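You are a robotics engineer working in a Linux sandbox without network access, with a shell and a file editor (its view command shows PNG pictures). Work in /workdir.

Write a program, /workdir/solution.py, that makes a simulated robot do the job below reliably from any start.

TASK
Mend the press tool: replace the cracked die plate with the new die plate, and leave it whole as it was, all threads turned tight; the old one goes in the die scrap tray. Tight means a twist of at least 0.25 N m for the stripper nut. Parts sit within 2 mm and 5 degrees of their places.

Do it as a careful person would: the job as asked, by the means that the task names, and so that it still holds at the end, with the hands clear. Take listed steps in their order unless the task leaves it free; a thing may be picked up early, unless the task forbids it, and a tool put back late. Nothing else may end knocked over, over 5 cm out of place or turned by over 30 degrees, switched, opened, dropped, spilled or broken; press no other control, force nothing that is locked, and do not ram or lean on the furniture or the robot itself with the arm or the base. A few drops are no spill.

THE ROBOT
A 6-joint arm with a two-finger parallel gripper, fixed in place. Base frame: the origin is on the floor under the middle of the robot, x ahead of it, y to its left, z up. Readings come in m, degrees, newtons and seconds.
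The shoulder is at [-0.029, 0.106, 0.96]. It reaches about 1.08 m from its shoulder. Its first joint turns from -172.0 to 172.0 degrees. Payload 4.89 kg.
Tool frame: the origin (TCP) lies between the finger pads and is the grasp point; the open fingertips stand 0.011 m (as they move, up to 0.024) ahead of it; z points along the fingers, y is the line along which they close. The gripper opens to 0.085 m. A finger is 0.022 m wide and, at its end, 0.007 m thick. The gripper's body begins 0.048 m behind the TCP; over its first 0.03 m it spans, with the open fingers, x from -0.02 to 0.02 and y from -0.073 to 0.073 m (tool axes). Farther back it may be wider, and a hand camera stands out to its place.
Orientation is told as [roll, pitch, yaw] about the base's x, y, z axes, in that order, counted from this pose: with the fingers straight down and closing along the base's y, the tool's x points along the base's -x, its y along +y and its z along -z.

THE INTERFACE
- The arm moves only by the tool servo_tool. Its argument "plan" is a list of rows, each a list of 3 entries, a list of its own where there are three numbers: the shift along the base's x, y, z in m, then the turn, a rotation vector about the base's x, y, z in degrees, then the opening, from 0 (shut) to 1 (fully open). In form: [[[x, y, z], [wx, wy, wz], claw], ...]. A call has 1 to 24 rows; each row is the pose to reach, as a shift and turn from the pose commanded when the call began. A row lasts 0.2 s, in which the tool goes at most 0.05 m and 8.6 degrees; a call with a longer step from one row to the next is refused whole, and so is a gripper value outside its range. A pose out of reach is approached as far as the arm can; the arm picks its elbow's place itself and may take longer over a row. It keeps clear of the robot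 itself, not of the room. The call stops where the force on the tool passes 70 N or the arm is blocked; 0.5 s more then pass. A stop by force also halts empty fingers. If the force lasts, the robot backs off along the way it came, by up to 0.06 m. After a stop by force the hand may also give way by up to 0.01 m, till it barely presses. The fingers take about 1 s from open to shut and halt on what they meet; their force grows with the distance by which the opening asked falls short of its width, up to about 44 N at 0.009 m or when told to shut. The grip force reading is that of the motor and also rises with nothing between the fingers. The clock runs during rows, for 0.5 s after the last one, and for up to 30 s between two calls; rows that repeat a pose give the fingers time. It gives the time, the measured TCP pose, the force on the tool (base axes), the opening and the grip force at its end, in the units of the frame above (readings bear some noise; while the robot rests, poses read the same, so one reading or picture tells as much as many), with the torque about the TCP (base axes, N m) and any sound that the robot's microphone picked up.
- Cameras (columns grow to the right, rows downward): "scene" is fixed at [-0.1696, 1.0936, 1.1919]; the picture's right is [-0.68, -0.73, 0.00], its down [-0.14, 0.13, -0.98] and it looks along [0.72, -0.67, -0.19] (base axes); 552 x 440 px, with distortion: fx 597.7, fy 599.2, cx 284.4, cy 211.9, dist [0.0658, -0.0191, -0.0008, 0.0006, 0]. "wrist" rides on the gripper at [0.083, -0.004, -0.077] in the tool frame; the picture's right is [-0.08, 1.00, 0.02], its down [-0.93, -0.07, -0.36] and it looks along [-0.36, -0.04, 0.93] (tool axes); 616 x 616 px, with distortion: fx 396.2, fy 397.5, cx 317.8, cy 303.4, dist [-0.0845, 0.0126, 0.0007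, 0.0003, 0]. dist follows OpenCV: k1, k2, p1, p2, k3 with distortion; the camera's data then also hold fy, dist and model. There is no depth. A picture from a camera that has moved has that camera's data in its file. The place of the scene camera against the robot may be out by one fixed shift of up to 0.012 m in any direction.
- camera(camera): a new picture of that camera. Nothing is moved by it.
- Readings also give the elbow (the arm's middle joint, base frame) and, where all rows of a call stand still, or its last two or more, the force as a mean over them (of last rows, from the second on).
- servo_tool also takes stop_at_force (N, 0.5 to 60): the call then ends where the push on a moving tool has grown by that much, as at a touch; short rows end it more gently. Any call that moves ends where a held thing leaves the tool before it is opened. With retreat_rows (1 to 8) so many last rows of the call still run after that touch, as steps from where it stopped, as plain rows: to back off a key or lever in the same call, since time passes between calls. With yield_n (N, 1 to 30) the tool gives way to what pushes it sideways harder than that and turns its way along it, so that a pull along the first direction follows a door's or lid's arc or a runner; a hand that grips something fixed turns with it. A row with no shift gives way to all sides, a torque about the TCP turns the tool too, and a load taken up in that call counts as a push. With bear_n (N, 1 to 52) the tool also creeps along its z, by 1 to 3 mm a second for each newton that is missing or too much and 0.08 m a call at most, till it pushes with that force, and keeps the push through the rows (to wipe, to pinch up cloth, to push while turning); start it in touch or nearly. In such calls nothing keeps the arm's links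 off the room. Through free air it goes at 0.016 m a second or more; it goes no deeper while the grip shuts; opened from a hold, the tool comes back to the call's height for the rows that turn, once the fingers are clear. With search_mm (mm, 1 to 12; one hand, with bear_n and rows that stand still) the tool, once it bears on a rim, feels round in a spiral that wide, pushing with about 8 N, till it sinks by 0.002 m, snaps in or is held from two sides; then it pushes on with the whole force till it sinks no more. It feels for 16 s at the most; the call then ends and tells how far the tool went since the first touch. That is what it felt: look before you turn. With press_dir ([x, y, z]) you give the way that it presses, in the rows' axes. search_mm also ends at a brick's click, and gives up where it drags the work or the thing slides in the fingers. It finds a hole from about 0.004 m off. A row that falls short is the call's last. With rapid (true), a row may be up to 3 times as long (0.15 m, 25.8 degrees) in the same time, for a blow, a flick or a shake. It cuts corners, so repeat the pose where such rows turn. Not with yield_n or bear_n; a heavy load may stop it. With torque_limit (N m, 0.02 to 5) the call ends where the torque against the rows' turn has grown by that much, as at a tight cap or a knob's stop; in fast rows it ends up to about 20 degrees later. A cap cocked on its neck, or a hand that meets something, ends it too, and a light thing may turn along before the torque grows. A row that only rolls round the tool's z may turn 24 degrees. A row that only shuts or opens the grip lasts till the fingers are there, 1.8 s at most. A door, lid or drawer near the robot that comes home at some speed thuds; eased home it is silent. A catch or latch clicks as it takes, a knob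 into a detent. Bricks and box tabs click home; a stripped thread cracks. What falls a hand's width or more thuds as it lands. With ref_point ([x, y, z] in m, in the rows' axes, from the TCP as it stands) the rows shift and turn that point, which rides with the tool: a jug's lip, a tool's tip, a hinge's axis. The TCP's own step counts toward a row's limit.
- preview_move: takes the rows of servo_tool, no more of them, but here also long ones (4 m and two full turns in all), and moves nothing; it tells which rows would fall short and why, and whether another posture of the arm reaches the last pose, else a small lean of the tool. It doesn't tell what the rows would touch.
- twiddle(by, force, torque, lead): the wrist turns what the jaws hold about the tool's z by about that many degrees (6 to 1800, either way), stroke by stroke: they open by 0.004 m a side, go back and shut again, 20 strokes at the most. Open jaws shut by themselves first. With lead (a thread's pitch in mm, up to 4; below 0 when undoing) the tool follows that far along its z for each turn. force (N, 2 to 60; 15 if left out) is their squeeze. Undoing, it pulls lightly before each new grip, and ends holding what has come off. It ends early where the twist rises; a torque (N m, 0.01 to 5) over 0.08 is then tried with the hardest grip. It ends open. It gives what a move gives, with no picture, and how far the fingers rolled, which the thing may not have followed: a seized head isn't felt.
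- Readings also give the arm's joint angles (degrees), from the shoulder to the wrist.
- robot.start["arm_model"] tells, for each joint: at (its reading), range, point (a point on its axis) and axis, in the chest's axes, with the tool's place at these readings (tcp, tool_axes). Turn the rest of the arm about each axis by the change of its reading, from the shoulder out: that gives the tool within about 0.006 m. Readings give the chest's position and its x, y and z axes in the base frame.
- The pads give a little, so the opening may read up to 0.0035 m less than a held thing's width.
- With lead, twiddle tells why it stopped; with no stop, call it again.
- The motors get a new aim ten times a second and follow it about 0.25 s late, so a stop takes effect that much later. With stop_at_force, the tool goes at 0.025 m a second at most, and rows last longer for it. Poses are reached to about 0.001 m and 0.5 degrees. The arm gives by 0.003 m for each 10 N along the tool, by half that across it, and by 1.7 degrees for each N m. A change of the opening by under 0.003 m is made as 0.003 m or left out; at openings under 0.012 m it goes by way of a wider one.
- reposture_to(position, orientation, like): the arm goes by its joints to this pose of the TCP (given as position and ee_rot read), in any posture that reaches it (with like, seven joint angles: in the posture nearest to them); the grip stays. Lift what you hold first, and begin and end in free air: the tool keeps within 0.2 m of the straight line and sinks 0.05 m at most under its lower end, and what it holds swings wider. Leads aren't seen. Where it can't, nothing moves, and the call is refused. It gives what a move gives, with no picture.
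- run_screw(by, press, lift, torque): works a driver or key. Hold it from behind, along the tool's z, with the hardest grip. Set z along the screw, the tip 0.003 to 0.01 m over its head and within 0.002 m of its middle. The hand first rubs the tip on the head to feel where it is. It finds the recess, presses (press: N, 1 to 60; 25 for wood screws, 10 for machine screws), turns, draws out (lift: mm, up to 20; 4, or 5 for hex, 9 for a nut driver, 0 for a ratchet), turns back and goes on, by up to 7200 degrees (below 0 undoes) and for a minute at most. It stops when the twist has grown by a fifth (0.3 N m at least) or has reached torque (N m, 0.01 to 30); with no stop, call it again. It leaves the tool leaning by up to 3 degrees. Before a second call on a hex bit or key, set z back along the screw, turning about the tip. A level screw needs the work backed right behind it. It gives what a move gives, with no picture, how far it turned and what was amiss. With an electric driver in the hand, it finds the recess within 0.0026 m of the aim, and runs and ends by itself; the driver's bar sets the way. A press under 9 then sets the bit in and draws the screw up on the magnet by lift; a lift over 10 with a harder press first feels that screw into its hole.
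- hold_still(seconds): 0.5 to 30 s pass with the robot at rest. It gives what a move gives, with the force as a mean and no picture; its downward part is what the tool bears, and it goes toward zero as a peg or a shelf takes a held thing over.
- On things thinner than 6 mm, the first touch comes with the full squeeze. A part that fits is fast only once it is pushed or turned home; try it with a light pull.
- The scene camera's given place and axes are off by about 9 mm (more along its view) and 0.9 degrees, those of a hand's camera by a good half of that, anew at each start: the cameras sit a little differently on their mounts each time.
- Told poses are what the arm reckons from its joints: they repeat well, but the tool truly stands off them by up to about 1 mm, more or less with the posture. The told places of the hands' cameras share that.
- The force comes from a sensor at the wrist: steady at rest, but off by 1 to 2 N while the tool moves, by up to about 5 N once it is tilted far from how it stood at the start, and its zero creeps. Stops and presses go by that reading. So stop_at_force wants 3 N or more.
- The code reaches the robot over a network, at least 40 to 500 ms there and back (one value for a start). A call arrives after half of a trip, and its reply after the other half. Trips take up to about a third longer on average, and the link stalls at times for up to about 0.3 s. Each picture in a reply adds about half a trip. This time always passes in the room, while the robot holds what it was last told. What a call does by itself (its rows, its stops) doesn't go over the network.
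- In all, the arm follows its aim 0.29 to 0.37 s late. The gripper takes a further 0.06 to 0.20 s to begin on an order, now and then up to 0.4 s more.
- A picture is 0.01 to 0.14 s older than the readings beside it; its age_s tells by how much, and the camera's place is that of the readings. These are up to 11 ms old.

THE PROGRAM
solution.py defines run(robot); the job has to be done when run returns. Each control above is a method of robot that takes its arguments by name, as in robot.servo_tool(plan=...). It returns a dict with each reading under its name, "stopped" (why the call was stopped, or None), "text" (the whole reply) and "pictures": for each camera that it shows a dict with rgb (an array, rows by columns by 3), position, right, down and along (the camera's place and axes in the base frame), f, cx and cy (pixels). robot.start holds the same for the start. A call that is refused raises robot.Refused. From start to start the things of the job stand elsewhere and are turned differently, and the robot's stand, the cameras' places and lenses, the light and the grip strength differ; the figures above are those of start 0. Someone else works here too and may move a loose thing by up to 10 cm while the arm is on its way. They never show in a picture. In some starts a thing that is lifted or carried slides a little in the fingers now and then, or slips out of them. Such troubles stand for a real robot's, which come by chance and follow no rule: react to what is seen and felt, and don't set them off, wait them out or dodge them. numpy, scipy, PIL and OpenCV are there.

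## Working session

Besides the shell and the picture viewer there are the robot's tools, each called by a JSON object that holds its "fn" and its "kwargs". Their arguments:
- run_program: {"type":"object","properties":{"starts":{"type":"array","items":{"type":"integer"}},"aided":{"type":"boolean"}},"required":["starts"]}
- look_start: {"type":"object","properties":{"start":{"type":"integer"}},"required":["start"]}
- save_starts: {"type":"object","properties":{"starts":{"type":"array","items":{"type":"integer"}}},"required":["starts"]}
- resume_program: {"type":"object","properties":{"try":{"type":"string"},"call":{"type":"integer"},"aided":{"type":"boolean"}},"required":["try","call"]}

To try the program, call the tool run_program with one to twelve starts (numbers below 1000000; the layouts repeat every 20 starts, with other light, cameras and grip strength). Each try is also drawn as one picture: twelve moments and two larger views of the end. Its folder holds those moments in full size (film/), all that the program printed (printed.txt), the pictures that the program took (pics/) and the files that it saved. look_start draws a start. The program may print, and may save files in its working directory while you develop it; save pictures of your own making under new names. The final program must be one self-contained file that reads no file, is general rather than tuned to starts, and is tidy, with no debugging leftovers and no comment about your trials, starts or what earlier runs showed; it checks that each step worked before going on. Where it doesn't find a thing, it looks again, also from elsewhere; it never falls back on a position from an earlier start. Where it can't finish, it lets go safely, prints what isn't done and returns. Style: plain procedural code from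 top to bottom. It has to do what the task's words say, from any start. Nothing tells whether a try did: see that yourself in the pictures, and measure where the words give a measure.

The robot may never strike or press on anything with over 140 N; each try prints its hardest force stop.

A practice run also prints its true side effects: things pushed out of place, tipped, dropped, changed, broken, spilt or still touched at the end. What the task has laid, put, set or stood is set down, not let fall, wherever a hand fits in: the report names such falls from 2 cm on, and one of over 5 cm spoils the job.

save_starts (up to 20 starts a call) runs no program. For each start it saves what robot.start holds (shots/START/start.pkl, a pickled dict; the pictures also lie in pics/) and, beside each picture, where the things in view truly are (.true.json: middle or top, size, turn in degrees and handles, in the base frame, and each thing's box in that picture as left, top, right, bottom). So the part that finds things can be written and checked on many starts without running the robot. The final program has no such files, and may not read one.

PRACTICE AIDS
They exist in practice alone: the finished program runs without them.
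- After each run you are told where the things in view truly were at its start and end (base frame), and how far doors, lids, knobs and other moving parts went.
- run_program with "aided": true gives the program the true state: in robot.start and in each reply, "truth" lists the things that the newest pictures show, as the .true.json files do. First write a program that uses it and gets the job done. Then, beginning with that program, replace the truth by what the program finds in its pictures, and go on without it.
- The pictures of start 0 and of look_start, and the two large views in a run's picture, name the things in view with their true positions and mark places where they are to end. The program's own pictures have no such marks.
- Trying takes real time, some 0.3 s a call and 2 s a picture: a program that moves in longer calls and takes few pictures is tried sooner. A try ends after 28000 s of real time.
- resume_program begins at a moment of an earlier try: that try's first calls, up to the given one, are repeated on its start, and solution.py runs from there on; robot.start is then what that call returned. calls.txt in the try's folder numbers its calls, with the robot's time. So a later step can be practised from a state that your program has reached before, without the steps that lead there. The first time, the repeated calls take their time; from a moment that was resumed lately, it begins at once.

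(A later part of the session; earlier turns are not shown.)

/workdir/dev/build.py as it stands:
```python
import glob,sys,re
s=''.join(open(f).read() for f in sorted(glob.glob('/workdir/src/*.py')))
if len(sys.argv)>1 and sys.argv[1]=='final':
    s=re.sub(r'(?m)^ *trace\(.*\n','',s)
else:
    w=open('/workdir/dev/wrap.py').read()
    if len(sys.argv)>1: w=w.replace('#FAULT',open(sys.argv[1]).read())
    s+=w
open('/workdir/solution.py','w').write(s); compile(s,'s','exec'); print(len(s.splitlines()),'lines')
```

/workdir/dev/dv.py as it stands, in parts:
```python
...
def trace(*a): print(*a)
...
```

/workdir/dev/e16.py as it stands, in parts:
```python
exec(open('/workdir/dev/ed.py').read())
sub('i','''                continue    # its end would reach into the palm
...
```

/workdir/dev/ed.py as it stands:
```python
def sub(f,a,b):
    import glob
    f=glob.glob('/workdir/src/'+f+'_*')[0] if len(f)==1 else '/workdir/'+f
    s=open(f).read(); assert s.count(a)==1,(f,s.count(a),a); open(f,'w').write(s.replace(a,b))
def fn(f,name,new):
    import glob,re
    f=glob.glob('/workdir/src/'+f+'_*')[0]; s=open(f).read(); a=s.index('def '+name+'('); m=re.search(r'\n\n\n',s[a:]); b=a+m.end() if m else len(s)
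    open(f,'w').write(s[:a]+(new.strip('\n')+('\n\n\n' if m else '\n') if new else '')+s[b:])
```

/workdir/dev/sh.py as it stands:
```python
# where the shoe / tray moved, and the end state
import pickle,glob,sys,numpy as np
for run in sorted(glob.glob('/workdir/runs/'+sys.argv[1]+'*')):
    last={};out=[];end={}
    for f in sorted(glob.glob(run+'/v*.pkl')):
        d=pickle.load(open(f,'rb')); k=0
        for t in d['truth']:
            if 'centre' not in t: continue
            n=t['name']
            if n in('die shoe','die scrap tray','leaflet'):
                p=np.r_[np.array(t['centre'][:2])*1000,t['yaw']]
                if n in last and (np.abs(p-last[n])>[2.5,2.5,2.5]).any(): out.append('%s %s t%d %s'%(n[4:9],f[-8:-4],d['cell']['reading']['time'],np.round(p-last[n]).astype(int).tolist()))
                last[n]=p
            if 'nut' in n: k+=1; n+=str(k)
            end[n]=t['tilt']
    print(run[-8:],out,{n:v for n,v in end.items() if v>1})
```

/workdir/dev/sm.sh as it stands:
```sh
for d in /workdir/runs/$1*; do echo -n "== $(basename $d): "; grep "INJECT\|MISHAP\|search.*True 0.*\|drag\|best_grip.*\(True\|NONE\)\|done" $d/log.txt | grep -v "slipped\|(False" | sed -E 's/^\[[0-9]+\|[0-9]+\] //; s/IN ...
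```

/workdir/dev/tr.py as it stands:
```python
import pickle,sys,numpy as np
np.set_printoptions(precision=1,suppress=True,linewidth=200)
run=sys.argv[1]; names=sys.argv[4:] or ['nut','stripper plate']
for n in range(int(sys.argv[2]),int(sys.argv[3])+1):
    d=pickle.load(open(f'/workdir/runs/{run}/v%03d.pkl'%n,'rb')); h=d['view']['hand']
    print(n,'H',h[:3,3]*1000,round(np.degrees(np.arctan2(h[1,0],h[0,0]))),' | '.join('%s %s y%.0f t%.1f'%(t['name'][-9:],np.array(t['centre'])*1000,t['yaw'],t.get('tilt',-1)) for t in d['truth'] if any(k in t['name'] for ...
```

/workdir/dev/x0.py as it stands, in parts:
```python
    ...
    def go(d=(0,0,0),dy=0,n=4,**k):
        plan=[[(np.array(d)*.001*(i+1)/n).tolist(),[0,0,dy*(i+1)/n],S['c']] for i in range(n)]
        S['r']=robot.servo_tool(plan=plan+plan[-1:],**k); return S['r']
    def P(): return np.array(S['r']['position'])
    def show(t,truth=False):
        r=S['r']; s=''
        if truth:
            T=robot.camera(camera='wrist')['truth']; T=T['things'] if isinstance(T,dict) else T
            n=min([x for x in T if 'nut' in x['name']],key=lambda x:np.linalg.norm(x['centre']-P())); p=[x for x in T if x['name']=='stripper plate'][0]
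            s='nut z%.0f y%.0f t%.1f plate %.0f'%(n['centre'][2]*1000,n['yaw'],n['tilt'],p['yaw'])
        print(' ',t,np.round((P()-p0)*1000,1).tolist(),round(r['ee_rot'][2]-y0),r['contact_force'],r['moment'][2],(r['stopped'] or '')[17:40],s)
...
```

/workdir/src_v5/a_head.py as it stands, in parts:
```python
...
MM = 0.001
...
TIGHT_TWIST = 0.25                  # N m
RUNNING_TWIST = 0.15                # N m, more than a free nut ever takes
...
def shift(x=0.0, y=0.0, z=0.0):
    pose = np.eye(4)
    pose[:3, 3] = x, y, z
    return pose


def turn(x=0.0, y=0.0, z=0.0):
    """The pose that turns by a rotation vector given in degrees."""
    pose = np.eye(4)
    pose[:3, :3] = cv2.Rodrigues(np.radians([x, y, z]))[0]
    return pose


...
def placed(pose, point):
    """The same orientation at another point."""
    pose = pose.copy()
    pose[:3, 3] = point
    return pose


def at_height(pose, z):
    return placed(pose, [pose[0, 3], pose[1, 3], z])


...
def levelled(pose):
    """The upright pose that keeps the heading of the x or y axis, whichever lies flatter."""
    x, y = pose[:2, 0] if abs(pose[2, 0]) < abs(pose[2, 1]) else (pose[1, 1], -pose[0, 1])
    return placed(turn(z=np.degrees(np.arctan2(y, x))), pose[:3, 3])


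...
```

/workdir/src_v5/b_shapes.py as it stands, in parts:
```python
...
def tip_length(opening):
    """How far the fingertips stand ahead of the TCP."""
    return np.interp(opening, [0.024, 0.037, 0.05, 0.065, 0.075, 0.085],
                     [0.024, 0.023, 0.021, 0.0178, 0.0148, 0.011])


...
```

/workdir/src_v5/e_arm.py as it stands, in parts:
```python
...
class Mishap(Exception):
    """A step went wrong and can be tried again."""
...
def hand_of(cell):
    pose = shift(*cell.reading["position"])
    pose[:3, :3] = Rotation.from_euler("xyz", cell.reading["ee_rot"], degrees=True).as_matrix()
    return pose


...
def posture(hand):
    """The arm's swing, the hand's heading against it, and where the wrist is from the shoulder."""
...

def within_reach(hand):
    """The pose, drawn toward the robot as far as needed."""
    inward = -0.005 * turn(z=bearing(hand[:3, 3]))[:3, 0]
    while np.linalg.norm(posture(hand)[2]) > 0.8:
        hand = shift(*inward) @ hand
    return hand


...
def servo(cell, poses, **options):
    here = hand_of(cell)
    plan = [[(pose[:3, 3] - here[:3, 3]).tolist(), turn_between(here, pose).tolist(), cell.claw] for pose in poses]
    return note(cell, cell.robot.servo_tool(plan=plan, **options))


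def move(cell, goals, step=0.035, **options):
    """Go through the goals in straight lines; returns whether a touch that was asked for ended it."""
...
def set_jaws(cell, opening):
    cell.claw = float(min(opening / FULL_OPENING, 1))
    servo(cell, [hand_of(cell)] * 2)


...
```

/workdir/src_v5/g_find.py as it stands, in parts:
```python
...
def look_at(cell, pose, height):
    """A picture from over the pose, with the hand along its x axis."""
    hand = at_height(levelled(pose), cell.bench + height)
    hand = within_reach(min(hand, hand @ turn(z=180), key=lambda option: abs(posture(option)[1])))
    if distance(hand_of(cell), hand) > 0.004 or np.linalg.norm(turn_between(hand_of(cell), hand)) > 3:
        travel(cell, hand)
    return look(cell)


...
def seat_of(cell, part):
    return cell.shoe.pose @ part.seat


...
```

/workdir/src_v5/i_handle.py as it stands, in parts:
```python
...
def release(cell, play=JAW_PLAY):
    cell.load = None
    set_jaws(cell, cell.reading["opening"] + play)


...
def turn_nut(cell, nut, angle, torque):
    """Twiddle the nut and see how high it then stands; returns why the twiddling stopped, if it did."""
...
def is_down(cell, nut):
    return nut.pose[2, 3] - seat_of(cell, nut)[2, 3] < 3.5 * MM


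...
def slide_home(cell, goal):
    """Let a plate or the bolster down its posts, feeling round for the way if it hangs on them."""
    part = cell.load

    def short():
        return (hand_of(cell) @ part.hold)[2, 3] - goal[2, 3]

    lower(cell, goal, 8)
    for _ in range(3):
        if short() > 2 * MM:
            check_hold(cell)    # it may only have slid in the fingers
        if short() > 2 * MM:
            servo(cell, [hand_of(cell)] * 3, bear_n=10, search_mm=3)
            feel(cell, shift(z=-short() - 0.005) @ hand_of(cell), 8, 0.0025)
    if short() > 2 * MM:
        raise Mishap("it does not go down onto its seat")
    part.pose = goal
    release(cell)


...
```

```bash
cd /workdir; rm -rf src_v5; cp -r src src_v5; python dev/sh.py 031 | grep -v "\[\] {}"; grep -h twists runs/031*/log.txt | cut -d' ' -f3- | tr -s ' ' | cut -c1-150; grep -B32 -A22 "MISHAP" runs/031_start139/log.txt | sed -E 's/stopped in row ([0-9]+): the force on the tool changed.*/STOP\1/; s/servo_tool //' | cut -c1-170
```

```text
start122 ['shoe v052 t911 [-5, -1, 1]'] {}
start125 ['shoe v082 t1538 [2, 3, 1]'] {}
[0. 0.2 0.27 0.21 0.28 0.29 0.28 0.27 0.21 0.24 0.21 0.19 0.18 0.11 0.11 0.08 0.05 0.15 0.14 0.24 0.22 0.24 0.29 0.23]
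[ 0. 0.17 0.18 0.17 0.16 0.15 0.1 0.08 -0.01 0.02 0.1 0.16 0.19 0.22 0.28 0.31 0.3 0.24 0.26 0.21 0.2 0.18 0.15 0.1 ]
[0. 0.18 0.22 0.26 0.27 0.39 0.41]
[0. 0.24 0.31 0.26 0.34 0.35 0.42]
[0. 0.23 0.3 0.35 0.36]
[0. 0.15 0.3 0.22 0.39 0.41]
[0. 0.36 0.32 0.4 ]
[0. 0.22 0.27 0.3 0.4 ]
[0. 0.37 0.36]
[0. 0.29 0.33 0.43]
[0. 0.25 0.25 0.33 0.27 0.38 0.42]
[0. 0.33 0.34 0.19 0.34 0.34 0.49]
[0. 0.31 0.42]
[0. 0.33 0.45]
[0. 0.34 0.42]
[0. 0.24 0.33 0.22 0.41 0.27 0.44]
[0. 0.29 0.29 0.33 0.32 0.38]
[0. 0.28 0.21 0.31 0.35 0.39]
[0. 0.14 0.16 0.24 0.24 0.36 0.37]
[0. 0.34 0.21 0.33 0.28 0.41 0.41]
[0. 0.2 0.25 0.29 0.23 0.14 0.23 0.3 0.34 0.31 0.37 0.34]
[0. 0.22 0.2 0.26 0.22 0.33 0.35 0.42]
[0. 0.25 0.3 0.32 0.38]
[0. 0.16 0.22 0.22 0.22 0.33 0.36 0.33 0.3 0.26 0.3 0.29]
[323|1034] best_grip left nut [525.21 629.9  764.86] y54.9 t0.0 hold [ -0.     0.   -29.46] y120.0 t0.0 0.023 False (0.1s)
[329|1047] align [-0.71 -0.4  -0.86] [-0.25 -0.19 -0.12] (0.0s)
[331|1049] gripped left nut 0.842 [0.   0.53 0.91]
[332|1051] pick left nut 0.023 81.4 (0.1s)
[334|1057] hold left nut 0.94 True [0.   0.   0.07] [ 0. -0. -0.]
[334|1057] follow v64 die shoe True 0.792 [658.44 523.8  735.4 ] y-64.9 t0.0 (0.0s)
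[337|1062] align [-0.76  0.21 -0.1 ] [-0.1  -0.27  0.15] (0.0s)
[338|1064]   * {'stop_at_force': 6} [0.6463, 0.5503, 0.8236] [0.3, 0.0, 114.8] F [-0.1, -0.3, 0.5] M [0.04, -0.09, -0.01] o 0.023 STOP7
[338|1064] lower left nut 8.455 goal [645.98 550.47 786.67] y115.1 t0.0 (0.0s)
[339|1066]   * {'bear_n': 8, 'torque_limit': 0.15} [0.6461, 0.5506, 0.8235] [-0.1, -0.2, -4.9] F [-2.5, -1.2, 8.4] M [-0.08, -0.1, -0.01] o 0.023    
[340|1070] held_fast False [-0.3, -0.6, -0.6] (0.0s)
[344|1079] align [-0.47  0.54 -0.1 ] [ 0.13 -0.05  0.15] (0.0s)
[345|1081]   * {'stop_at_force': 6} [0.6458, 0.5525, 0.8235] [0.3, 0.1, 114.7] F [-0.6, 0.1, 1.0] M [0.02, -0.1, 0.02] o 0.023 STOP8
[345|1081] lower left nut 8.355 goal [645.39 551.73 786.67] y115.1 t0.0 (0.0s)
[346|1084]   * {'bear_n': 8, 'torque_limit': 0.15} [0.6482, 0.5517, 0.8236] [-0.5, -0.1, -5.1] F [5.0, 0.3, 6.6] M [-0.01, -0.25, 0.01] o 0.023    
[347|1086]   * {'stop_at_force': 4} [0.6475, 0.5515, 0.8242] [-0.5, -0.1, -5.2] F [1.4, -0.8, 0.3] M [-0.05, -0.12, 0.01] o 0.023 STOP5
[348|1088] held_fast False [-0.2, -0.4, -1.0] (0.0s)
[352|1097] align [ 0.64 -0.22 -0.1 ] [-0.   -0.    0.15] (0.0s)
[353|1099]   * {'stop_at_force': 6} [0.6469, 0.5501, 0.8255] [-0.1, -0.1, 115.2] F [-0.4, 0.1, 0.3] M [0.03, -0.06, 0.0] o 0.023 STOP7
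[353|1099] lower left nut 10.355 goal [646.57 549.2  786.67] y115.1 t0.0 (0.0s)
[354|1102]   * {'bear_n': 8, 'torque_limit': 0.15} [0.6487, 0.5505, 0.8235] [0.5, -0.3, -5.1] F [0.4, 1.1, 7.7] M [-0.02, -0.06, 0.0] o 0.023    
[355|1105] held_fast False [0.0, -0.6, -0.8] (0.0s)
[359|1114] align [ 0.21 -0.3   0.3 ] [ 0.22 -0.01  0.05] (0.0s)
[360|1117]   * {'stop_at_force': 6} [0.6454, 0.5504, 0.8239] [-0.1, -0.2, 115.1] F [0.4, -0.2, 1.3] M [0.08, 0.07, 0.0] o 0.022 STOP8
[360|1117] lower left nut 8.755 goal [644.71 549.87 786.67] y115.1 t0.0 (0.0s)
[361|1119]   * {'bear_n': 8, 'torque_limit': 0.15} [0.6469, 0.5509, 0.8237] [0.5, -0.4, -5.0] F [2.0, 2.2, 7.5] M [0.12, -0.19, 0.02] o 0.022    
[362|1123] held_fast False [-0.3, -0.7, -0.9] (0.0s)
[366|1132] align [ 0.37  0.21 -0.5 ] [-0.01 -0.22 -0.25] (0.0s)
[367|1134]   * {'stop_at_force': 6} [0.6478, 0.5522, 0.8237] [-0.2, 0.0, 114.8] F [0.1, 0.1, -0.1] M [0.02, 0.02, 0.01] o 0.022 STOP8
[367|1134] lower left nut 8.555 goal [647.25 551.06 786.67] y115.1 t0.0 (0.0s)
[368|1137]   * {'bear_n': 8, 'torque_limit': 0.15} [0.6477, 0.5519, 0.8235] [0.6, -0.9, -5.0] F [0.4, 0.8, 7.1] M [0.03, -0.13, 0.01] o 0.022    
[369|1140] held_fast False [-0.1, -0.4, -1.3] (0.0s)
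[370|1145] MISHAP left nut its thread does not catch
[373|1152] hold left nut 0.823 False [-2.86 -0.01  0.44] [ 0.04 16.38 -0.01]
[376|1157] align [-0.44 -0.13  0.1 ] [-0.03  0.35  0.03] (0.0s)
[377|1160]   * {'stop_at_force': 5} [0.6013, 0.386, 0.762] [0.1, -16.0, 115.0] F [0.2, 0.1, 0.7] M [-0.05, 0.0, 0.03] o 0.022 STOP12
[377|1160] lower left nut -1.1 goal [598.69 390.2  735.4 ] y115.1 t0.0 (0.0s)
[383|1176] follow v66 left nut False 0.98 [598.69 390.2  735.4 ] y115.1 t0.0 (0.0s)
[386|1190] near 67 left nut 0.985 0.992 [598.81 390.01 747.36] 0.0
[386|1190] search v66 left nut (True, 1) True 0.977 [598.81 390.01 735.4 ] y-173.1 t0.0 (10.1s)
[388|1200] follow v68 die shoe True 0.886 [658.03 524.01 735.4 ] y-65.0 t0.0 (0.1s)
[391|1209] follow v69 cracked die plate True 0.983 [783.63 373.5  735.4 ] y-65.1 t0.0 (0.0s)
[394|1216] follow v70 right nut True 0.946 [522.93 562.76 735.4 ] y174.9 t0.0 (0.0s)
[396|1222] follow v71 die shoe True 0.885 [658.01 524.03 735.4 ] y-65.0 t0.0 (0.0s)
[398|1228] follow v72 left nut True 0.946 [598.84 390.25 735.4 ] y-173.1 t0.0 (0.0s)
[398|1228] best_grip left nut [598.84 390.25 764.86] y6.9 t0.0 hold [ -0.    -0.   -29.46] y-180.0 t0.0 0.023 False (0.1s)
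[404|1240] align [-0.04 -0.45  0.24] [ 0.21 -0.08  0.09] (0.0s)
[406|1243] gripped left nut 0.772 [0.   0.58 0.23]
[407|1245] pick left nut 0.023 81.6 (0.1s)
[409|1250] hold left nut 0.907 True [-0.    0.    0.02] [-0.  0. -0.]
[409|1250] follow v74 die shoe True 0.859 [658.41 524.67 735.4 ] y-64.9 t0.0 (0.1s)
[412|1255] align [-0.02  0.52 -0.6 ] [-0.08  0.18 -0.06] (0.0s)
[413|1258]   * {'stop_at_force': 6} [0.6454, 0.5513, 0.8231] [0.2, -0.3, -65.0] F [-0.3, 0.1, 0.8] M [-0.08, -0.04, 0.03] o 0.023 STOP8
[413|1258] lower left nut 7.218 goal [645.94 551.33 786.67] y-64.9 t0.0 (0.0s)
[414|1260]   * {'bear_n': 8, 'torque_limit': 0.15} [0.646, 0.5509, 0.8227] [0.3, 0.1, -141.6] F [-3.1, 0.0, 7.8] M [-0.02, 0.07, 0.04] o 0.023    
```

```bash
cd /workdir && cat > dev/co.py <<'E'
# when the collars turn against the shoe
import pickle,glob,sys,numpy as np,re
for run in sorted(sum((glob.glob('/workdir/runs/'+a+'*') for a in sys.argv[1:]),[])):
    last=[0,0];out=[]
    for f in sorted(glob.glob(run+'/v*.pkl')):
        d=pickle.load(open(f,'rb')); T=[t for t in d['truth'] if 'centre' in t]
        s=[t for t in T if t['name']=='die shoe']; c=[t for t in T if t['name']=='stop collar']
        if s and len(c)==2:
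            a=[int((t['yaw']-s[0]['yaw']+180)%360-180) for t in c]
            if max(abs(np.subtract(a,last)))>=2: out.append('%s t%d %s'%(f[-8:-4],d['cell']['reading']['time'],a)); last=a
    if out: print(run[-12:],re.findall(r'pick left nut \S+ (\S+)',open(run+'/log.txt').read())[:1],out)
E
python dev/co.py 031 029 030 024; grep "done" runs/031_start145/log.txt | cut -c1-60 | sed 's/bring =* done//' | tr '\n' ' '
```

```text
029_start110 ['49.3'] ['v213 t2701 [0, 2]']
029_start117 ['54.0'] ['v110 t1568 [-3, 0]', 'v117 t1793 [-3, -7]']
031_start119 ['47.7'] ['v072 t1224 [3, 0]']
031_start124 ['61.1'] ['v073 t1364 [-1, 2]']
031_start145 ['34.6'] ['v068 t1252 [11, 0]', 'v075 t1497 [11, 7]']
[51|118]  punch bolster aside (0.9s) [118|430]  right nut aside (1.3s) [184|754]  left nut aside (1.3s) [205|796]  stripper plate aside (0.9s) [229|840]  guide plate aside (1.0s) [255|891]  cracked die plate aside (1. [276|932]  new die plate press (0.8s) [298|972]  guide plate press (0.8s) [321|1014]  stripper plate press (0.7s [361|1252]  left nut press (1.0s) [408|1498]  right nut press (1.0s) [430|1544]  punch bolster press (0.8s) [454|1587]  cracked die plate tray (0. 
```

```bash
cd /workdir && python dev/tr.py 031_start145 64 68 collar; python dev/tr.py 031_start145 72 75 collar; python dev/tr.py 029_start117 114 117 collar; grep -B1 "twists" runs/031_start145/log.txt runs/031_start118/log.txt | cut -c1-130; grep "pick left nut" runs/031_start118/log.txt | head -1; grep -A1 "rose to the" runs/031_start118/log.txt | grep -A1 "'by': 1800" | cut -c1-150
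```

```text
64 H [ 744.8 -307.6  839.8] 16 op collar [ 788. -296.  784.] y-164 t0.0 | op collar [ 649. -335.  784.] y-164 t0.0
65 H [ 745.1 -307.3  821.9] 177 op collar [ 787. -295.  784.] y-164 t0.0 | op collar [ 648. -335.  784.] y-164 t0.0
66 H [ 745.2 -307.6  819.3] 177 op collar [ 787. -295.  784.] y-164 t0.0 | op collar [ 648. -335.  784.] y-164 t0.0
67 H [ 745.3 -306.8  817.5] -102 op collar [ 787. -295.  784.] y-164 t0.0 | op collar [ 648. -335.  784.] y-164 t0.0
68 H [ 718.6 -315.9  928.5] 16 op collar [ 788. -295.  784.] y-153 t0.0 | op collar [ 649. -335.  784.] y-164 t0.0
72 H [ 689.8 -322.9  823.2] 167 op collar [ 788. -295.  784.] y-153 t0.0 | op collar [ 649. -335.  784.] y-164 t0.0
73 H [ 689.8 -323.1  819.5] 167 op collar [ 788. -295.  784.] y-153 t0.0 | op collar [ 649. -335.  784.] y-164 t0.0
74 H [ 690.2 -323.1  818.8] -109 op collar [ 788. -295.  784.] y-153 t0.0 | op collar [ 649. -335.  784.] y-164 t0.0
75 H [ 716.6 -315.4  928.7] 16 op collar [ 788. -295.  784.] y-153 t0.0 | op collar [ 649. -335.  784.] y-157 t0.0
114 H [776.5 416.7 823.8] -128 op collar [790. 516. 787.] y-101 t0.0 | op collar [771. 373. 787.] y-98 t0.0
115 H [776.1 416.8 822.5] -128 op collar [790. 516. 787.] y-101 t0.0 | op collar [771. 373. 787.] y-98 t0.0
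116 H [776.3 416.2 821.2] 7 op collar [790. 516. 787.] y-101 t0.0 | op collar [771. 373. 787.] y-98 t0.0
117 H [780.1 444.4 931.7] 82 op collar [790. 516. 787.] y-101 t0.0 | op collar [770. 373. 787.] y-105 t0.0
runs/031_start145/log.txt-[353|1239]   * servo_tool {} [0.7449, -0.3072, 0.8171] [0.8, 0.5, -54.0] F [-4.5, -2.2, 7.9] M [0.07, -0
runs/031_start145/log.txt:[356|1242] twists [0.   0.25 0.3  0.32 0.38]
--
runs/031_start145/log.txt-[396|1480]   * servo_tool {} [0.6901, -0.3229, 0.8187] [0.0, -0.4, -66.5] F [-3.0, 0.3, 8.6] M [0.22, 0.
runs/031_start145/log.txt:[403|1486] twists [0.   0.16 0.22 0.22 0.22 0.33 0.36 0.33 0.3  0.26 0.3  0.29]
--
runs/031_start118/log.txt-[497|1626] nut on stud 102 0.845 [-0.51 -0.2  -0.47] [ 0.06 -0.07  1.96]
runs/031_start118/log.txt:[523|1655] twists [0.   0.2  0.27 0.21 0.28 0.29 0.28 0.27 0.21 0.24 0.21 0.19 0.18 0.11 0.11 0.08 0.05 
--
runs/031_start118/log.txt-[559|1892]   * servo_tool {} [0.7984, 0.4539, 0.8238] [0.2, -0.5, -20.4] F [-1.9, -0.9, 9.3] M [0.17, 0.
runs/031_start118/log.txt:[581|1916] twists [ 0.    0.17  0.18  0.17  0.16  0.15  0.1   0.08 -0.01  0.02  0.1   0.16  0.19  0.22  
[200|745] pick left nut 0.023 34.9 (0.6s)
[496|1626]   * twiddle {'by': 1800, 'force': 30, 'torque': 0.15, 'lead': 1.25} [0.7852, 0.5121, 0.8235] [0.6, 0.0, 35.7] F [0.0, -1.1, 0.9] M [0.15, 0
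[497|1626] nut on stud 102 0.845 [-0.51 -0.2  -0.47] [ 0.06 -0.07  1.96]
--
[554|1886]   * twiddle {'by': 1800, 'force': 30, 'torque': 0.15, 'lead': 1.25} [0.7984, 0.4535, 0.8238] [0.4, -0.5, -68.9] F [0.2, -1.3, 1.1] M [0.19,
[555|1886] nut on stud 109 0.835 [-0.02  0.21 -0.84] [ 0.22 -0.29  2.25]
```

```bash
cd /workdir; python dev/tr.py 031_start118 102 103 nut; cp dev/x0.py solution.py && cat >> solution.py <<'E'
    def nut():
        T=robot.camera(camera='wrist')['truth']; T=T['things'] if isinstance(T,dict) else T
        return int(min([x for x in T if 'nut' in x['name']],key=lambda x:np.linalg.norm(x['centre']-P()))['yaw'])
    def steps(t,a,n):
        o=[]
        for i in range(n):
            S['r']=robot.servo_tool(plan=[[[0,0,0],[0,0,a],S['c']]]); o.append('%d:%d'%(nut(),round(S['r']['moment'][2]*100)))
        print(t,' '.join(o))
    def regrip(dy,dz=0): S['c']=.38; go(n=1); go((0,0,dz),dy,n=6); S['c']=0; go(n=1)
    S['c']=0; go(n=1)
    steps('undo',3,7); steps('redo',-3,7); steps('2deg',-2,16)
    regrip(32,-2); steps('deep',-2,16)
    regrip(32); steps('5deg',-5,7)
    regrip(35); steps('10deg',-10,4)
    regrip(0); steps('undo',3,16)
    S['c']=.38; go(n=1); show('open',True)
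E
```

```text
102 H [785.  511.8 823.3] 36 ipper nut [786. 512. 801.] y80 t0.0 | ipper nut [670. 550. 749.] y69 t0.0
103 H [791.2 482.9 930.1] 103 ipper nut [786. 512. 801.] y74 t0.0 | ipper nut [670. 550. 749.] y69 t0.0
```

{"fn": "resume_program", "kwargs": {"try": "031_start118", "call": 498, "aided": true}}

```text
start 118: the program ran to its end; ended at 1759 s after 162 calls; force stops 0; side effects: the hand isn't clear of pt stripper; pt nut0 was turned back after it was tightened; picture: runs/032_start118/film.png
truly, at the start (base frame, m): new die plate middle [0.676, 0.349, 0.747], turned -59.0 degrees; strip guide plate middle [0.792, 0.483, 0.779], turned -77.0 degrees; stripper plate middle [0.792, 0.483, 0.788], turned -77.0 degrees; stop collar middle [0.776, 0.557, 0.788], turned -77.0 degrees; stop collar middle [0.808, 0.41, 0.788], turned -77.0 degrees; punch bolster middle [0.792, 0.483, 0.825], turned -77.0 degrees; stripper nut middle [0.785, 0.512, 0.801], turned -77.0 degrees; stripper nut middle [0.798, 0.454, 0.801], turned -77.0 degrees; cracked die plate middle [0.792, 0.483, 0.769], turned -77.0 degrees; die scrap tray top [0.915, 0.168, 0.744], turned -85.0 degrees
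truly, at the end (base frame, m): new die plate middle [0.792, 0.483, 0.769], turned -77.0 degrees; strip guide plate middle [0.792, 0.483, 0.779], turned -77.0 degrees; stripper plate middle [0.792, 0.483, 0.788], turned -77.0 degrees; stop collar middle [0.776, 0.557, 0.788], turned -77.0 degrees; stop collar middle [0.809, 0.41, 0.788], turned -77.0 degrees; punch bolster middle [0.915, 0.169, 0.781], turned -175.0 degrees; stripper nut middle [0.786, 0.512, 0.801], turned 115.0 degrees; stripper nut middle [0.67, 0.55, 0.749], turned 69.0 degrees; cracked die plate middle [0.663, 0.077, 0.747], turned -77.0 degrees; die scrap tray top [0.915, 0.168, 0.744], turned -85.0 degrees; die shoe middle [0.792, 0.483, 0.788], turned -77.0 degrees; leaflet middle [1.142, 0.528, 0.864], turned -95.0 degrees; die scrap tray middle [0.915, 0.168, 0.757], turned -85.0 degrees
  start [0.0, 0.0, 0.0] 0 [0.0, -1.0, 0.5] -0.03  nut z801 y80 t0.0 plate -77
undo 83:-21 86:-12 89:-11 92:-12 95:-8 98:-6 101:-6
redo 98:5 96:7 92:10 90:13 87:12 84:18 82:20
2deg 81:21 80:20 78:18 77:24 76:32 75:29 74:32 74:25 74:20 74:20 74:20 73:18 73:14 73:8 73:8 73:6
deep 73:5 73:4 73:11 73:15 73:21 73:28 72:28 72:27 72:26 72:25 72:24 71:18 71:14 71:15 71:8 71:9
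5deg 71:0 71:19 71:28 71:24 71:17 70:9 70:6
10deg 70:18 70:25 70:11 70:11
undo 70:-32 72:-34 75:-27 78:-23 81:-23 84:-15 87:-13 90:-12 93:-10 96:-6 100:-7 103:-5 105:-7 109:-4 112:-6 115:-2
  open [0.5, 0.2, -1.7] 8 [-0.3, -0.9, 0.8] 0.0  nut z801 y115 t0.0 plate -77
```

```bash
cd /workdir && cat > dev/e17.py <<'E'
exec(open('/workdir/dev/ed.py').read())
fn('i','tighten','''def surely_tight(twists):
    """Whether the twist has passed the one asked for by a good margin, or else many times."""
    return np.mean(twists[-2:]) > TIGHT_TWIST + 0.1 or np.greater(twists, TIGHT_TWIST).sum() >= 10


def tighten(cell, nut):
    """Run the nut down, then turn it on by a few degrees at a time while the wrist measures the twist.

    For that the jaws stand across the shoe, clear of the pillars, and bear down so that the shoe stays put.
    """
    if not any(turn_nut(cell, nut, 1800, RUNNING_TWIST) and is_down(cell, nut) for _ in range(7)):
        raise Mishap("it does not run down its stud")
    nut.pose, twists = seat_of(cell, nut), [0]
    for _ in range(3):
        hand = easier_way_round(placed(nut.pose @ turn(z=23), hand_of(cell)[:3, 3]))
        move(cell, [hand, at_height(hand, nut.pose[2, 3] + 7 * MM + tip_length(0))])
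        zero = cell.reading["moment"][2]
        set_jaws(cell, 0)
        servo(cell, [shift(z=-4 * MM) @ hand_of(cell)])
        for _ in range(23):
            if not surely_tight(twists):
                servo(cell, [hand_of(cell) @ turn(z=-2)])
                twists.append(cell.reading["moment"][2] - zero)
        release(cell, 0.012)
        if surely_tight(twists):
            break
    trace("twists", np.array(twists))
    if max(twists) < TIGHT_TWIST + 0.02:
        raise Mishap("it does not come tight")
    print(f"The {nut.name} is tight: it took {max(twists):.2f} N m.")
''')
sub('e','''def within_reach(hand):''','''def easier_way_round(hand):
    return min(hand, hand @ turn(z=180), key=lambda option: abs(posture(option)[1]))


def within_reach(hand):''')
sub('g','''    hand = at_height(levelled(pose), cell.bench + height)
    hand = within_reach(min(hand, hand @ turn(z=180), key=lambda option: abs(posture(option)[1])))
''','''    hand = within_reach(easier_way_round(at_height(levelled(pose), cell.bench + height)))
''')
E
python dev/e17.py; tl(){ awk -F'[][|]' -v a=$2 -v b=$3 '$3>=a && $3<=b' runs/$1/log.txt | sed -E 's/stopped in row ([0-9]+): the force on the tool changed.*/STOP\1/; s/servo_tool //' | cut -c1-190; echo; }; tl 031_start122 870 912; tl 031_start125 1490 1539
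```

```text
[274|870] pick new die plate 0.058 30.0 (0.1s)
[276|875] hold new die plate 0.936 True [-0.05  0.    0.03] [0.   0.41 0.  ]
[276|875] follow v50 die shoe True 0.763 [803.14 380.15 736.2 ] y-97.0 t0.0 (0.0s)
[279|879] align [ 0.03 -0.53  0.8 ] [-0.15 -0.28  0.02] (0.0s)
[280|882]   * {'stop_at_force': 8} [0.803, 0.3802, 0.8081] [-0.3, -0.3, 83.2] F [0.4, -0.1, -7.1] M [0.0, 0.07, 0.0] o 0.058 STOP16
[280|882] lower new die plate 27.739 goal [803.14 380.15 759.76] y83.0 t0.0 (0.0s)
[281|882] hold new die plate 0.872 True [-0.01  0.    0.04] [-0.    0.09 -0.  ]
[282|902]   * {'bear_n': 10, 'search_mm': 3} [0.7986, 0.3797, 0.7794] [-0.1, -0.6, 82.9] F [4.1, -1.9, -5.3] M [-0.39, 0.52, 1.49] o 0.058    [-0.0045, -0.0006, -0.0009]
[283|903]   * {'stop_at_force': 8} [0.7985, 0.3798, 0.7794] [0.0, -0.6, 82.7] F [0.3, -0.2, -5.1] M [0.03, -0.03, -0.04] o 0.058 STOP2
[288|911] follow v52 die shoe True 0.84 [798.55 379.01 736.2 ] y-96.5 t0.0 (0.1s)
[288|911] follow v52 new die plate True 0.876 [798.38 379.21 759.76] y82.9 t0.0 (0.0s)
[288|911] bring =========== done new die plate press (1.0s)

[443|1500] gripped punch bolster 0.891 [-0.07  0.16  0.  ]
[444|1501] pick punch bolster 0.043 71.8 (0.1s)
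[447|1508] hold punch bolster 1.014 True [-0.01  0.   -0.12] [-0.    0.07  0.  ]
[448|1511]   * {'stop_at_force': 8} [0.7172, -0.3155, 0.8446] [0.0, -0.1, 15.3] F [-0.1, 0.3, -3.8] M [-0.03, -0.04, 0.01] o 0.043 STOP10
[448|1511] lower punch bolster 16.51 goal [ 717.05 -315.56  809.11] y-164.6 t0.0 (0.0s)
[449|1511] hold punch bolster 1.011 True [0.02 0.   0.01] [ 0.   -0.11  0.  ]
[450|1530]   * {'bear_n': 10, 'search_mm': 3} [0.7194, -0.3121, 0.8273] [0.2, 0.0, 16.2] F [-3.7, 2.1, 5.3] M [-0.06, 0.38, -0.03] o 0.043    [0.0023, 0.0032, -0.0001]
[451|1531]   * {'stop_at_force': 8} [0.7194, -0.312, 0.8273] [0.1, -0.1, 16.2] F [-0.1, 0.3, -3.0] M [-0.04, -0.01, 0.04] o 0.043 STOP3
[456|1538] follow v82 die shoe True 0.867 [ 719.6  -312.25  739.1 ] y-164.1 t0.0 (0.0s)
[456|1538] follow v82 punch bolster True 0.964 [ 719.61 -311.94  809.11] y-163.9 t0.0 (0.0s)
[456|1538] bring =========== done punch bolster press (1.1s)
```

```bash
cd /workdir && cat > dev/e18.py <<'E'
exec(open('/workdir/dev/ed.py').read())
sub('i','''"""Let a plate or the bolster down its posts, feeling round for the way if it hangs on them."""''','''"""Let a plate or the bolster down its posts. If it hangs on them, push gently, then feel round for the way."""''')
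sub('i','''    for _ in range(3):
        if short() > 2 * MM:
            check_hold''','''    for options in ({}, {"search_mm": 2}, {"search_mm": 3}):
        if short() > 2 * MM:
            check_hold''')
sub('i','servo(cell, [hand_of(cell)] * 3, bear_n=10, search_mm=3)','servo(cell, [hand_of(cell)] * 6, bear_n=10, **options)')
E
python dev/e18.py; python dev/build.py; python dev/lint.py | grep -v unused
```

```text
1712 lines
```

{"fn": "run_program", "kwargs": {"starts": [122,145], "aided": true}}

```text
start 122: the program ran to its end; ended at 1557 s after 444 calls; force stops 0; side effects: none; picture: runs/033_start122/film.png
truly, at the start (base frame, m): new die plate middle [0.67, 0.283, 0.746], turned 89.0 degrees; strip guide plate middle [0.802, 0.381, 0.781], turned -97.0 degrees; stripper plate middle [0.802, 0.381, 0.791], turned -97.0 degrees; stop collar middle [0.812, 0.464, 0.791], turned -97.0 degrees; stop collar middle [0.792, 0.298, 0.791], turned -97.0 degrees; punch bolster middle [0.802, 0.381, 0.832], turned -97.0 degrees; stripper nut middle [0.806, 0.414, 0.806], turned -97.0 degrees; stripper nut middle [0.798, 0.348, 0.806], turned -97.0 degrees; cracked die plate middle [0.802, 0.381, 0.769], turned -97.0 degrees; die scrap tray top [0.88, 0.106, 0.742], turned -59.0 degrees
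truly, at the end (base frame, m): new die plate middle [0.802, 0.381, 0.769], turned 83.0 degrees; strip guide plate middle [0.802, 0.381, 0.781], turned -97.0 degrees; stripper plate middle [0.802, 0.381, 0.791], turned -97.0 degrees; stop collar middle [0.812, 0.464, 0.791], turned -97.0 degrees; stop collar middle [0.792, 0.298, 0.791], turned -97.0 degrees; punch bolster middle [0.802, 0.381, 0.832], turned -97.0 degrees; stripper nut middle [0.806, 0.414, 0.806], turned -96.0 degrees; stripper nut middle [0.798, 0.348, 0.806], turned -98.0 degrees; cracked die plate middle [0.881, 0.105, 0.75], turned -59.0 degrees; die scrap tray top [0.88, 0.106, 0.742], turned -59.0 degrees; die scrap tray middle [0.88, 0.106, 0.755], turned -59.0 degrees; die shoe middle [0.802, 0.381, 0.791], turned -97.0 degrees; leaflet middle [1.045, 0.469, 0.868], turned -106.0 degrees
The left nut is tight: it took 0.40 N m.
The right nut is tight: it took 0.45 N m.
The press tool is mended and the cracked die plate is in the scrap tray.

start 145: the program ran to its end; ended at 1679 s after 505 calls; force stops 0; side effects: none; picture: runs/033_start145/film.png
truly, at the start (base frame, m): new die plate middle [0.626, -0.204, 0.745], turned -142.0 degrees; strip guide plate middle [0.718, -0.315, 0.776], turned -164.0 degrees; stripper plate middle [0.718, -0.315, 0.784], turned -164.0 degrees; stop collar middle [0.788, -0.296, 0.784], turned -164.0 degrees; stop collar middle [0.649, -0.335, 0.784], turned -164.0 degrees; punch bolster middle [0.718, -0.315, 0.82], turned -164.0 degrees; stripper nut middle [0.746, -0.307, 0.797], turned -164.0 degrees; stripper nut middle [0.691, -0.323, 0.797], turned -164.0 degrees; cracked die plate middle [0.718, -0.315, 0.766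], turned -164.0 degrees; die scrap tray top [0.515, -0.482, 0.743], turned -37.0 degrees
truly, at the end (base frame, m): new die plate middle [0.718, -0.314, 0.766], turned -165.0 degrees; strip guide plate middle [0.718, -0.314, 0.776], turned -165.0 degrees; stripper plate middle [0.718, -0.314, 0.784], turned -165.0 degrees; stop collar middle [0.788, -0.294, 0.784], turned -160.0 degrees; stop collar middle [0.648, -0.333, 0.784], turned -164.0 degrees; punch bolster middle [0.718, -0.314, 0.82], turned -164.0 degrees; stripper nut middle [0.745, -0.306, 0.797], turned 58.0 degrees; stripper nut middle [0.69, -0.322, 0.797], turned 59.0 degrees; cracked die plate middle [0.513, -0.482, 0.749], turned 143.0 degrees; die scrap tray top [0.515, -0.482, 0.743], turned -36.0 degrees; die scrap tray middle [0.515, -0.482, 0.755], turned -36.0 degrees; die shoe middle [0.718, -0.314, 0.784], turned -164.0 degrees
The stripper plate: it slipped out of the fingers.
The left nut is tight: it took 0.35 N m.
The right nut is tight: it took 0.42 N m.
The press tool is mended and the cracked die plate is in the scrap tray.
```

```bash
cd /workdir && ls && python dev/lint.py | grep -v unused; cat dev/build.py
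```

```text
dev
pics
runs
shots
solution.py
src
src_v1
src_v2
src_v3
src_v4
src_v5
start0
import glob,sys,re
s=''.join(open(f).read() for f in sorted(glob.glob('/workdir/src/*.py')))
if len(sys.argv)>1 and sys.argv[1]=='final':
    s=re.sub(r'(?m)^ *trace\(.*\n','',s)
else:
    w=open('/workdir/dev/wrap.py').read()
    if len(sys.argv)>1: w=w.replace('#FAULT',open(sys.argv[1]).read())
    s+=w
open('/workdir/solution.py','w').write(s); compile(s,'s','exec'); print(len(s.splitlines()),'lines')
```

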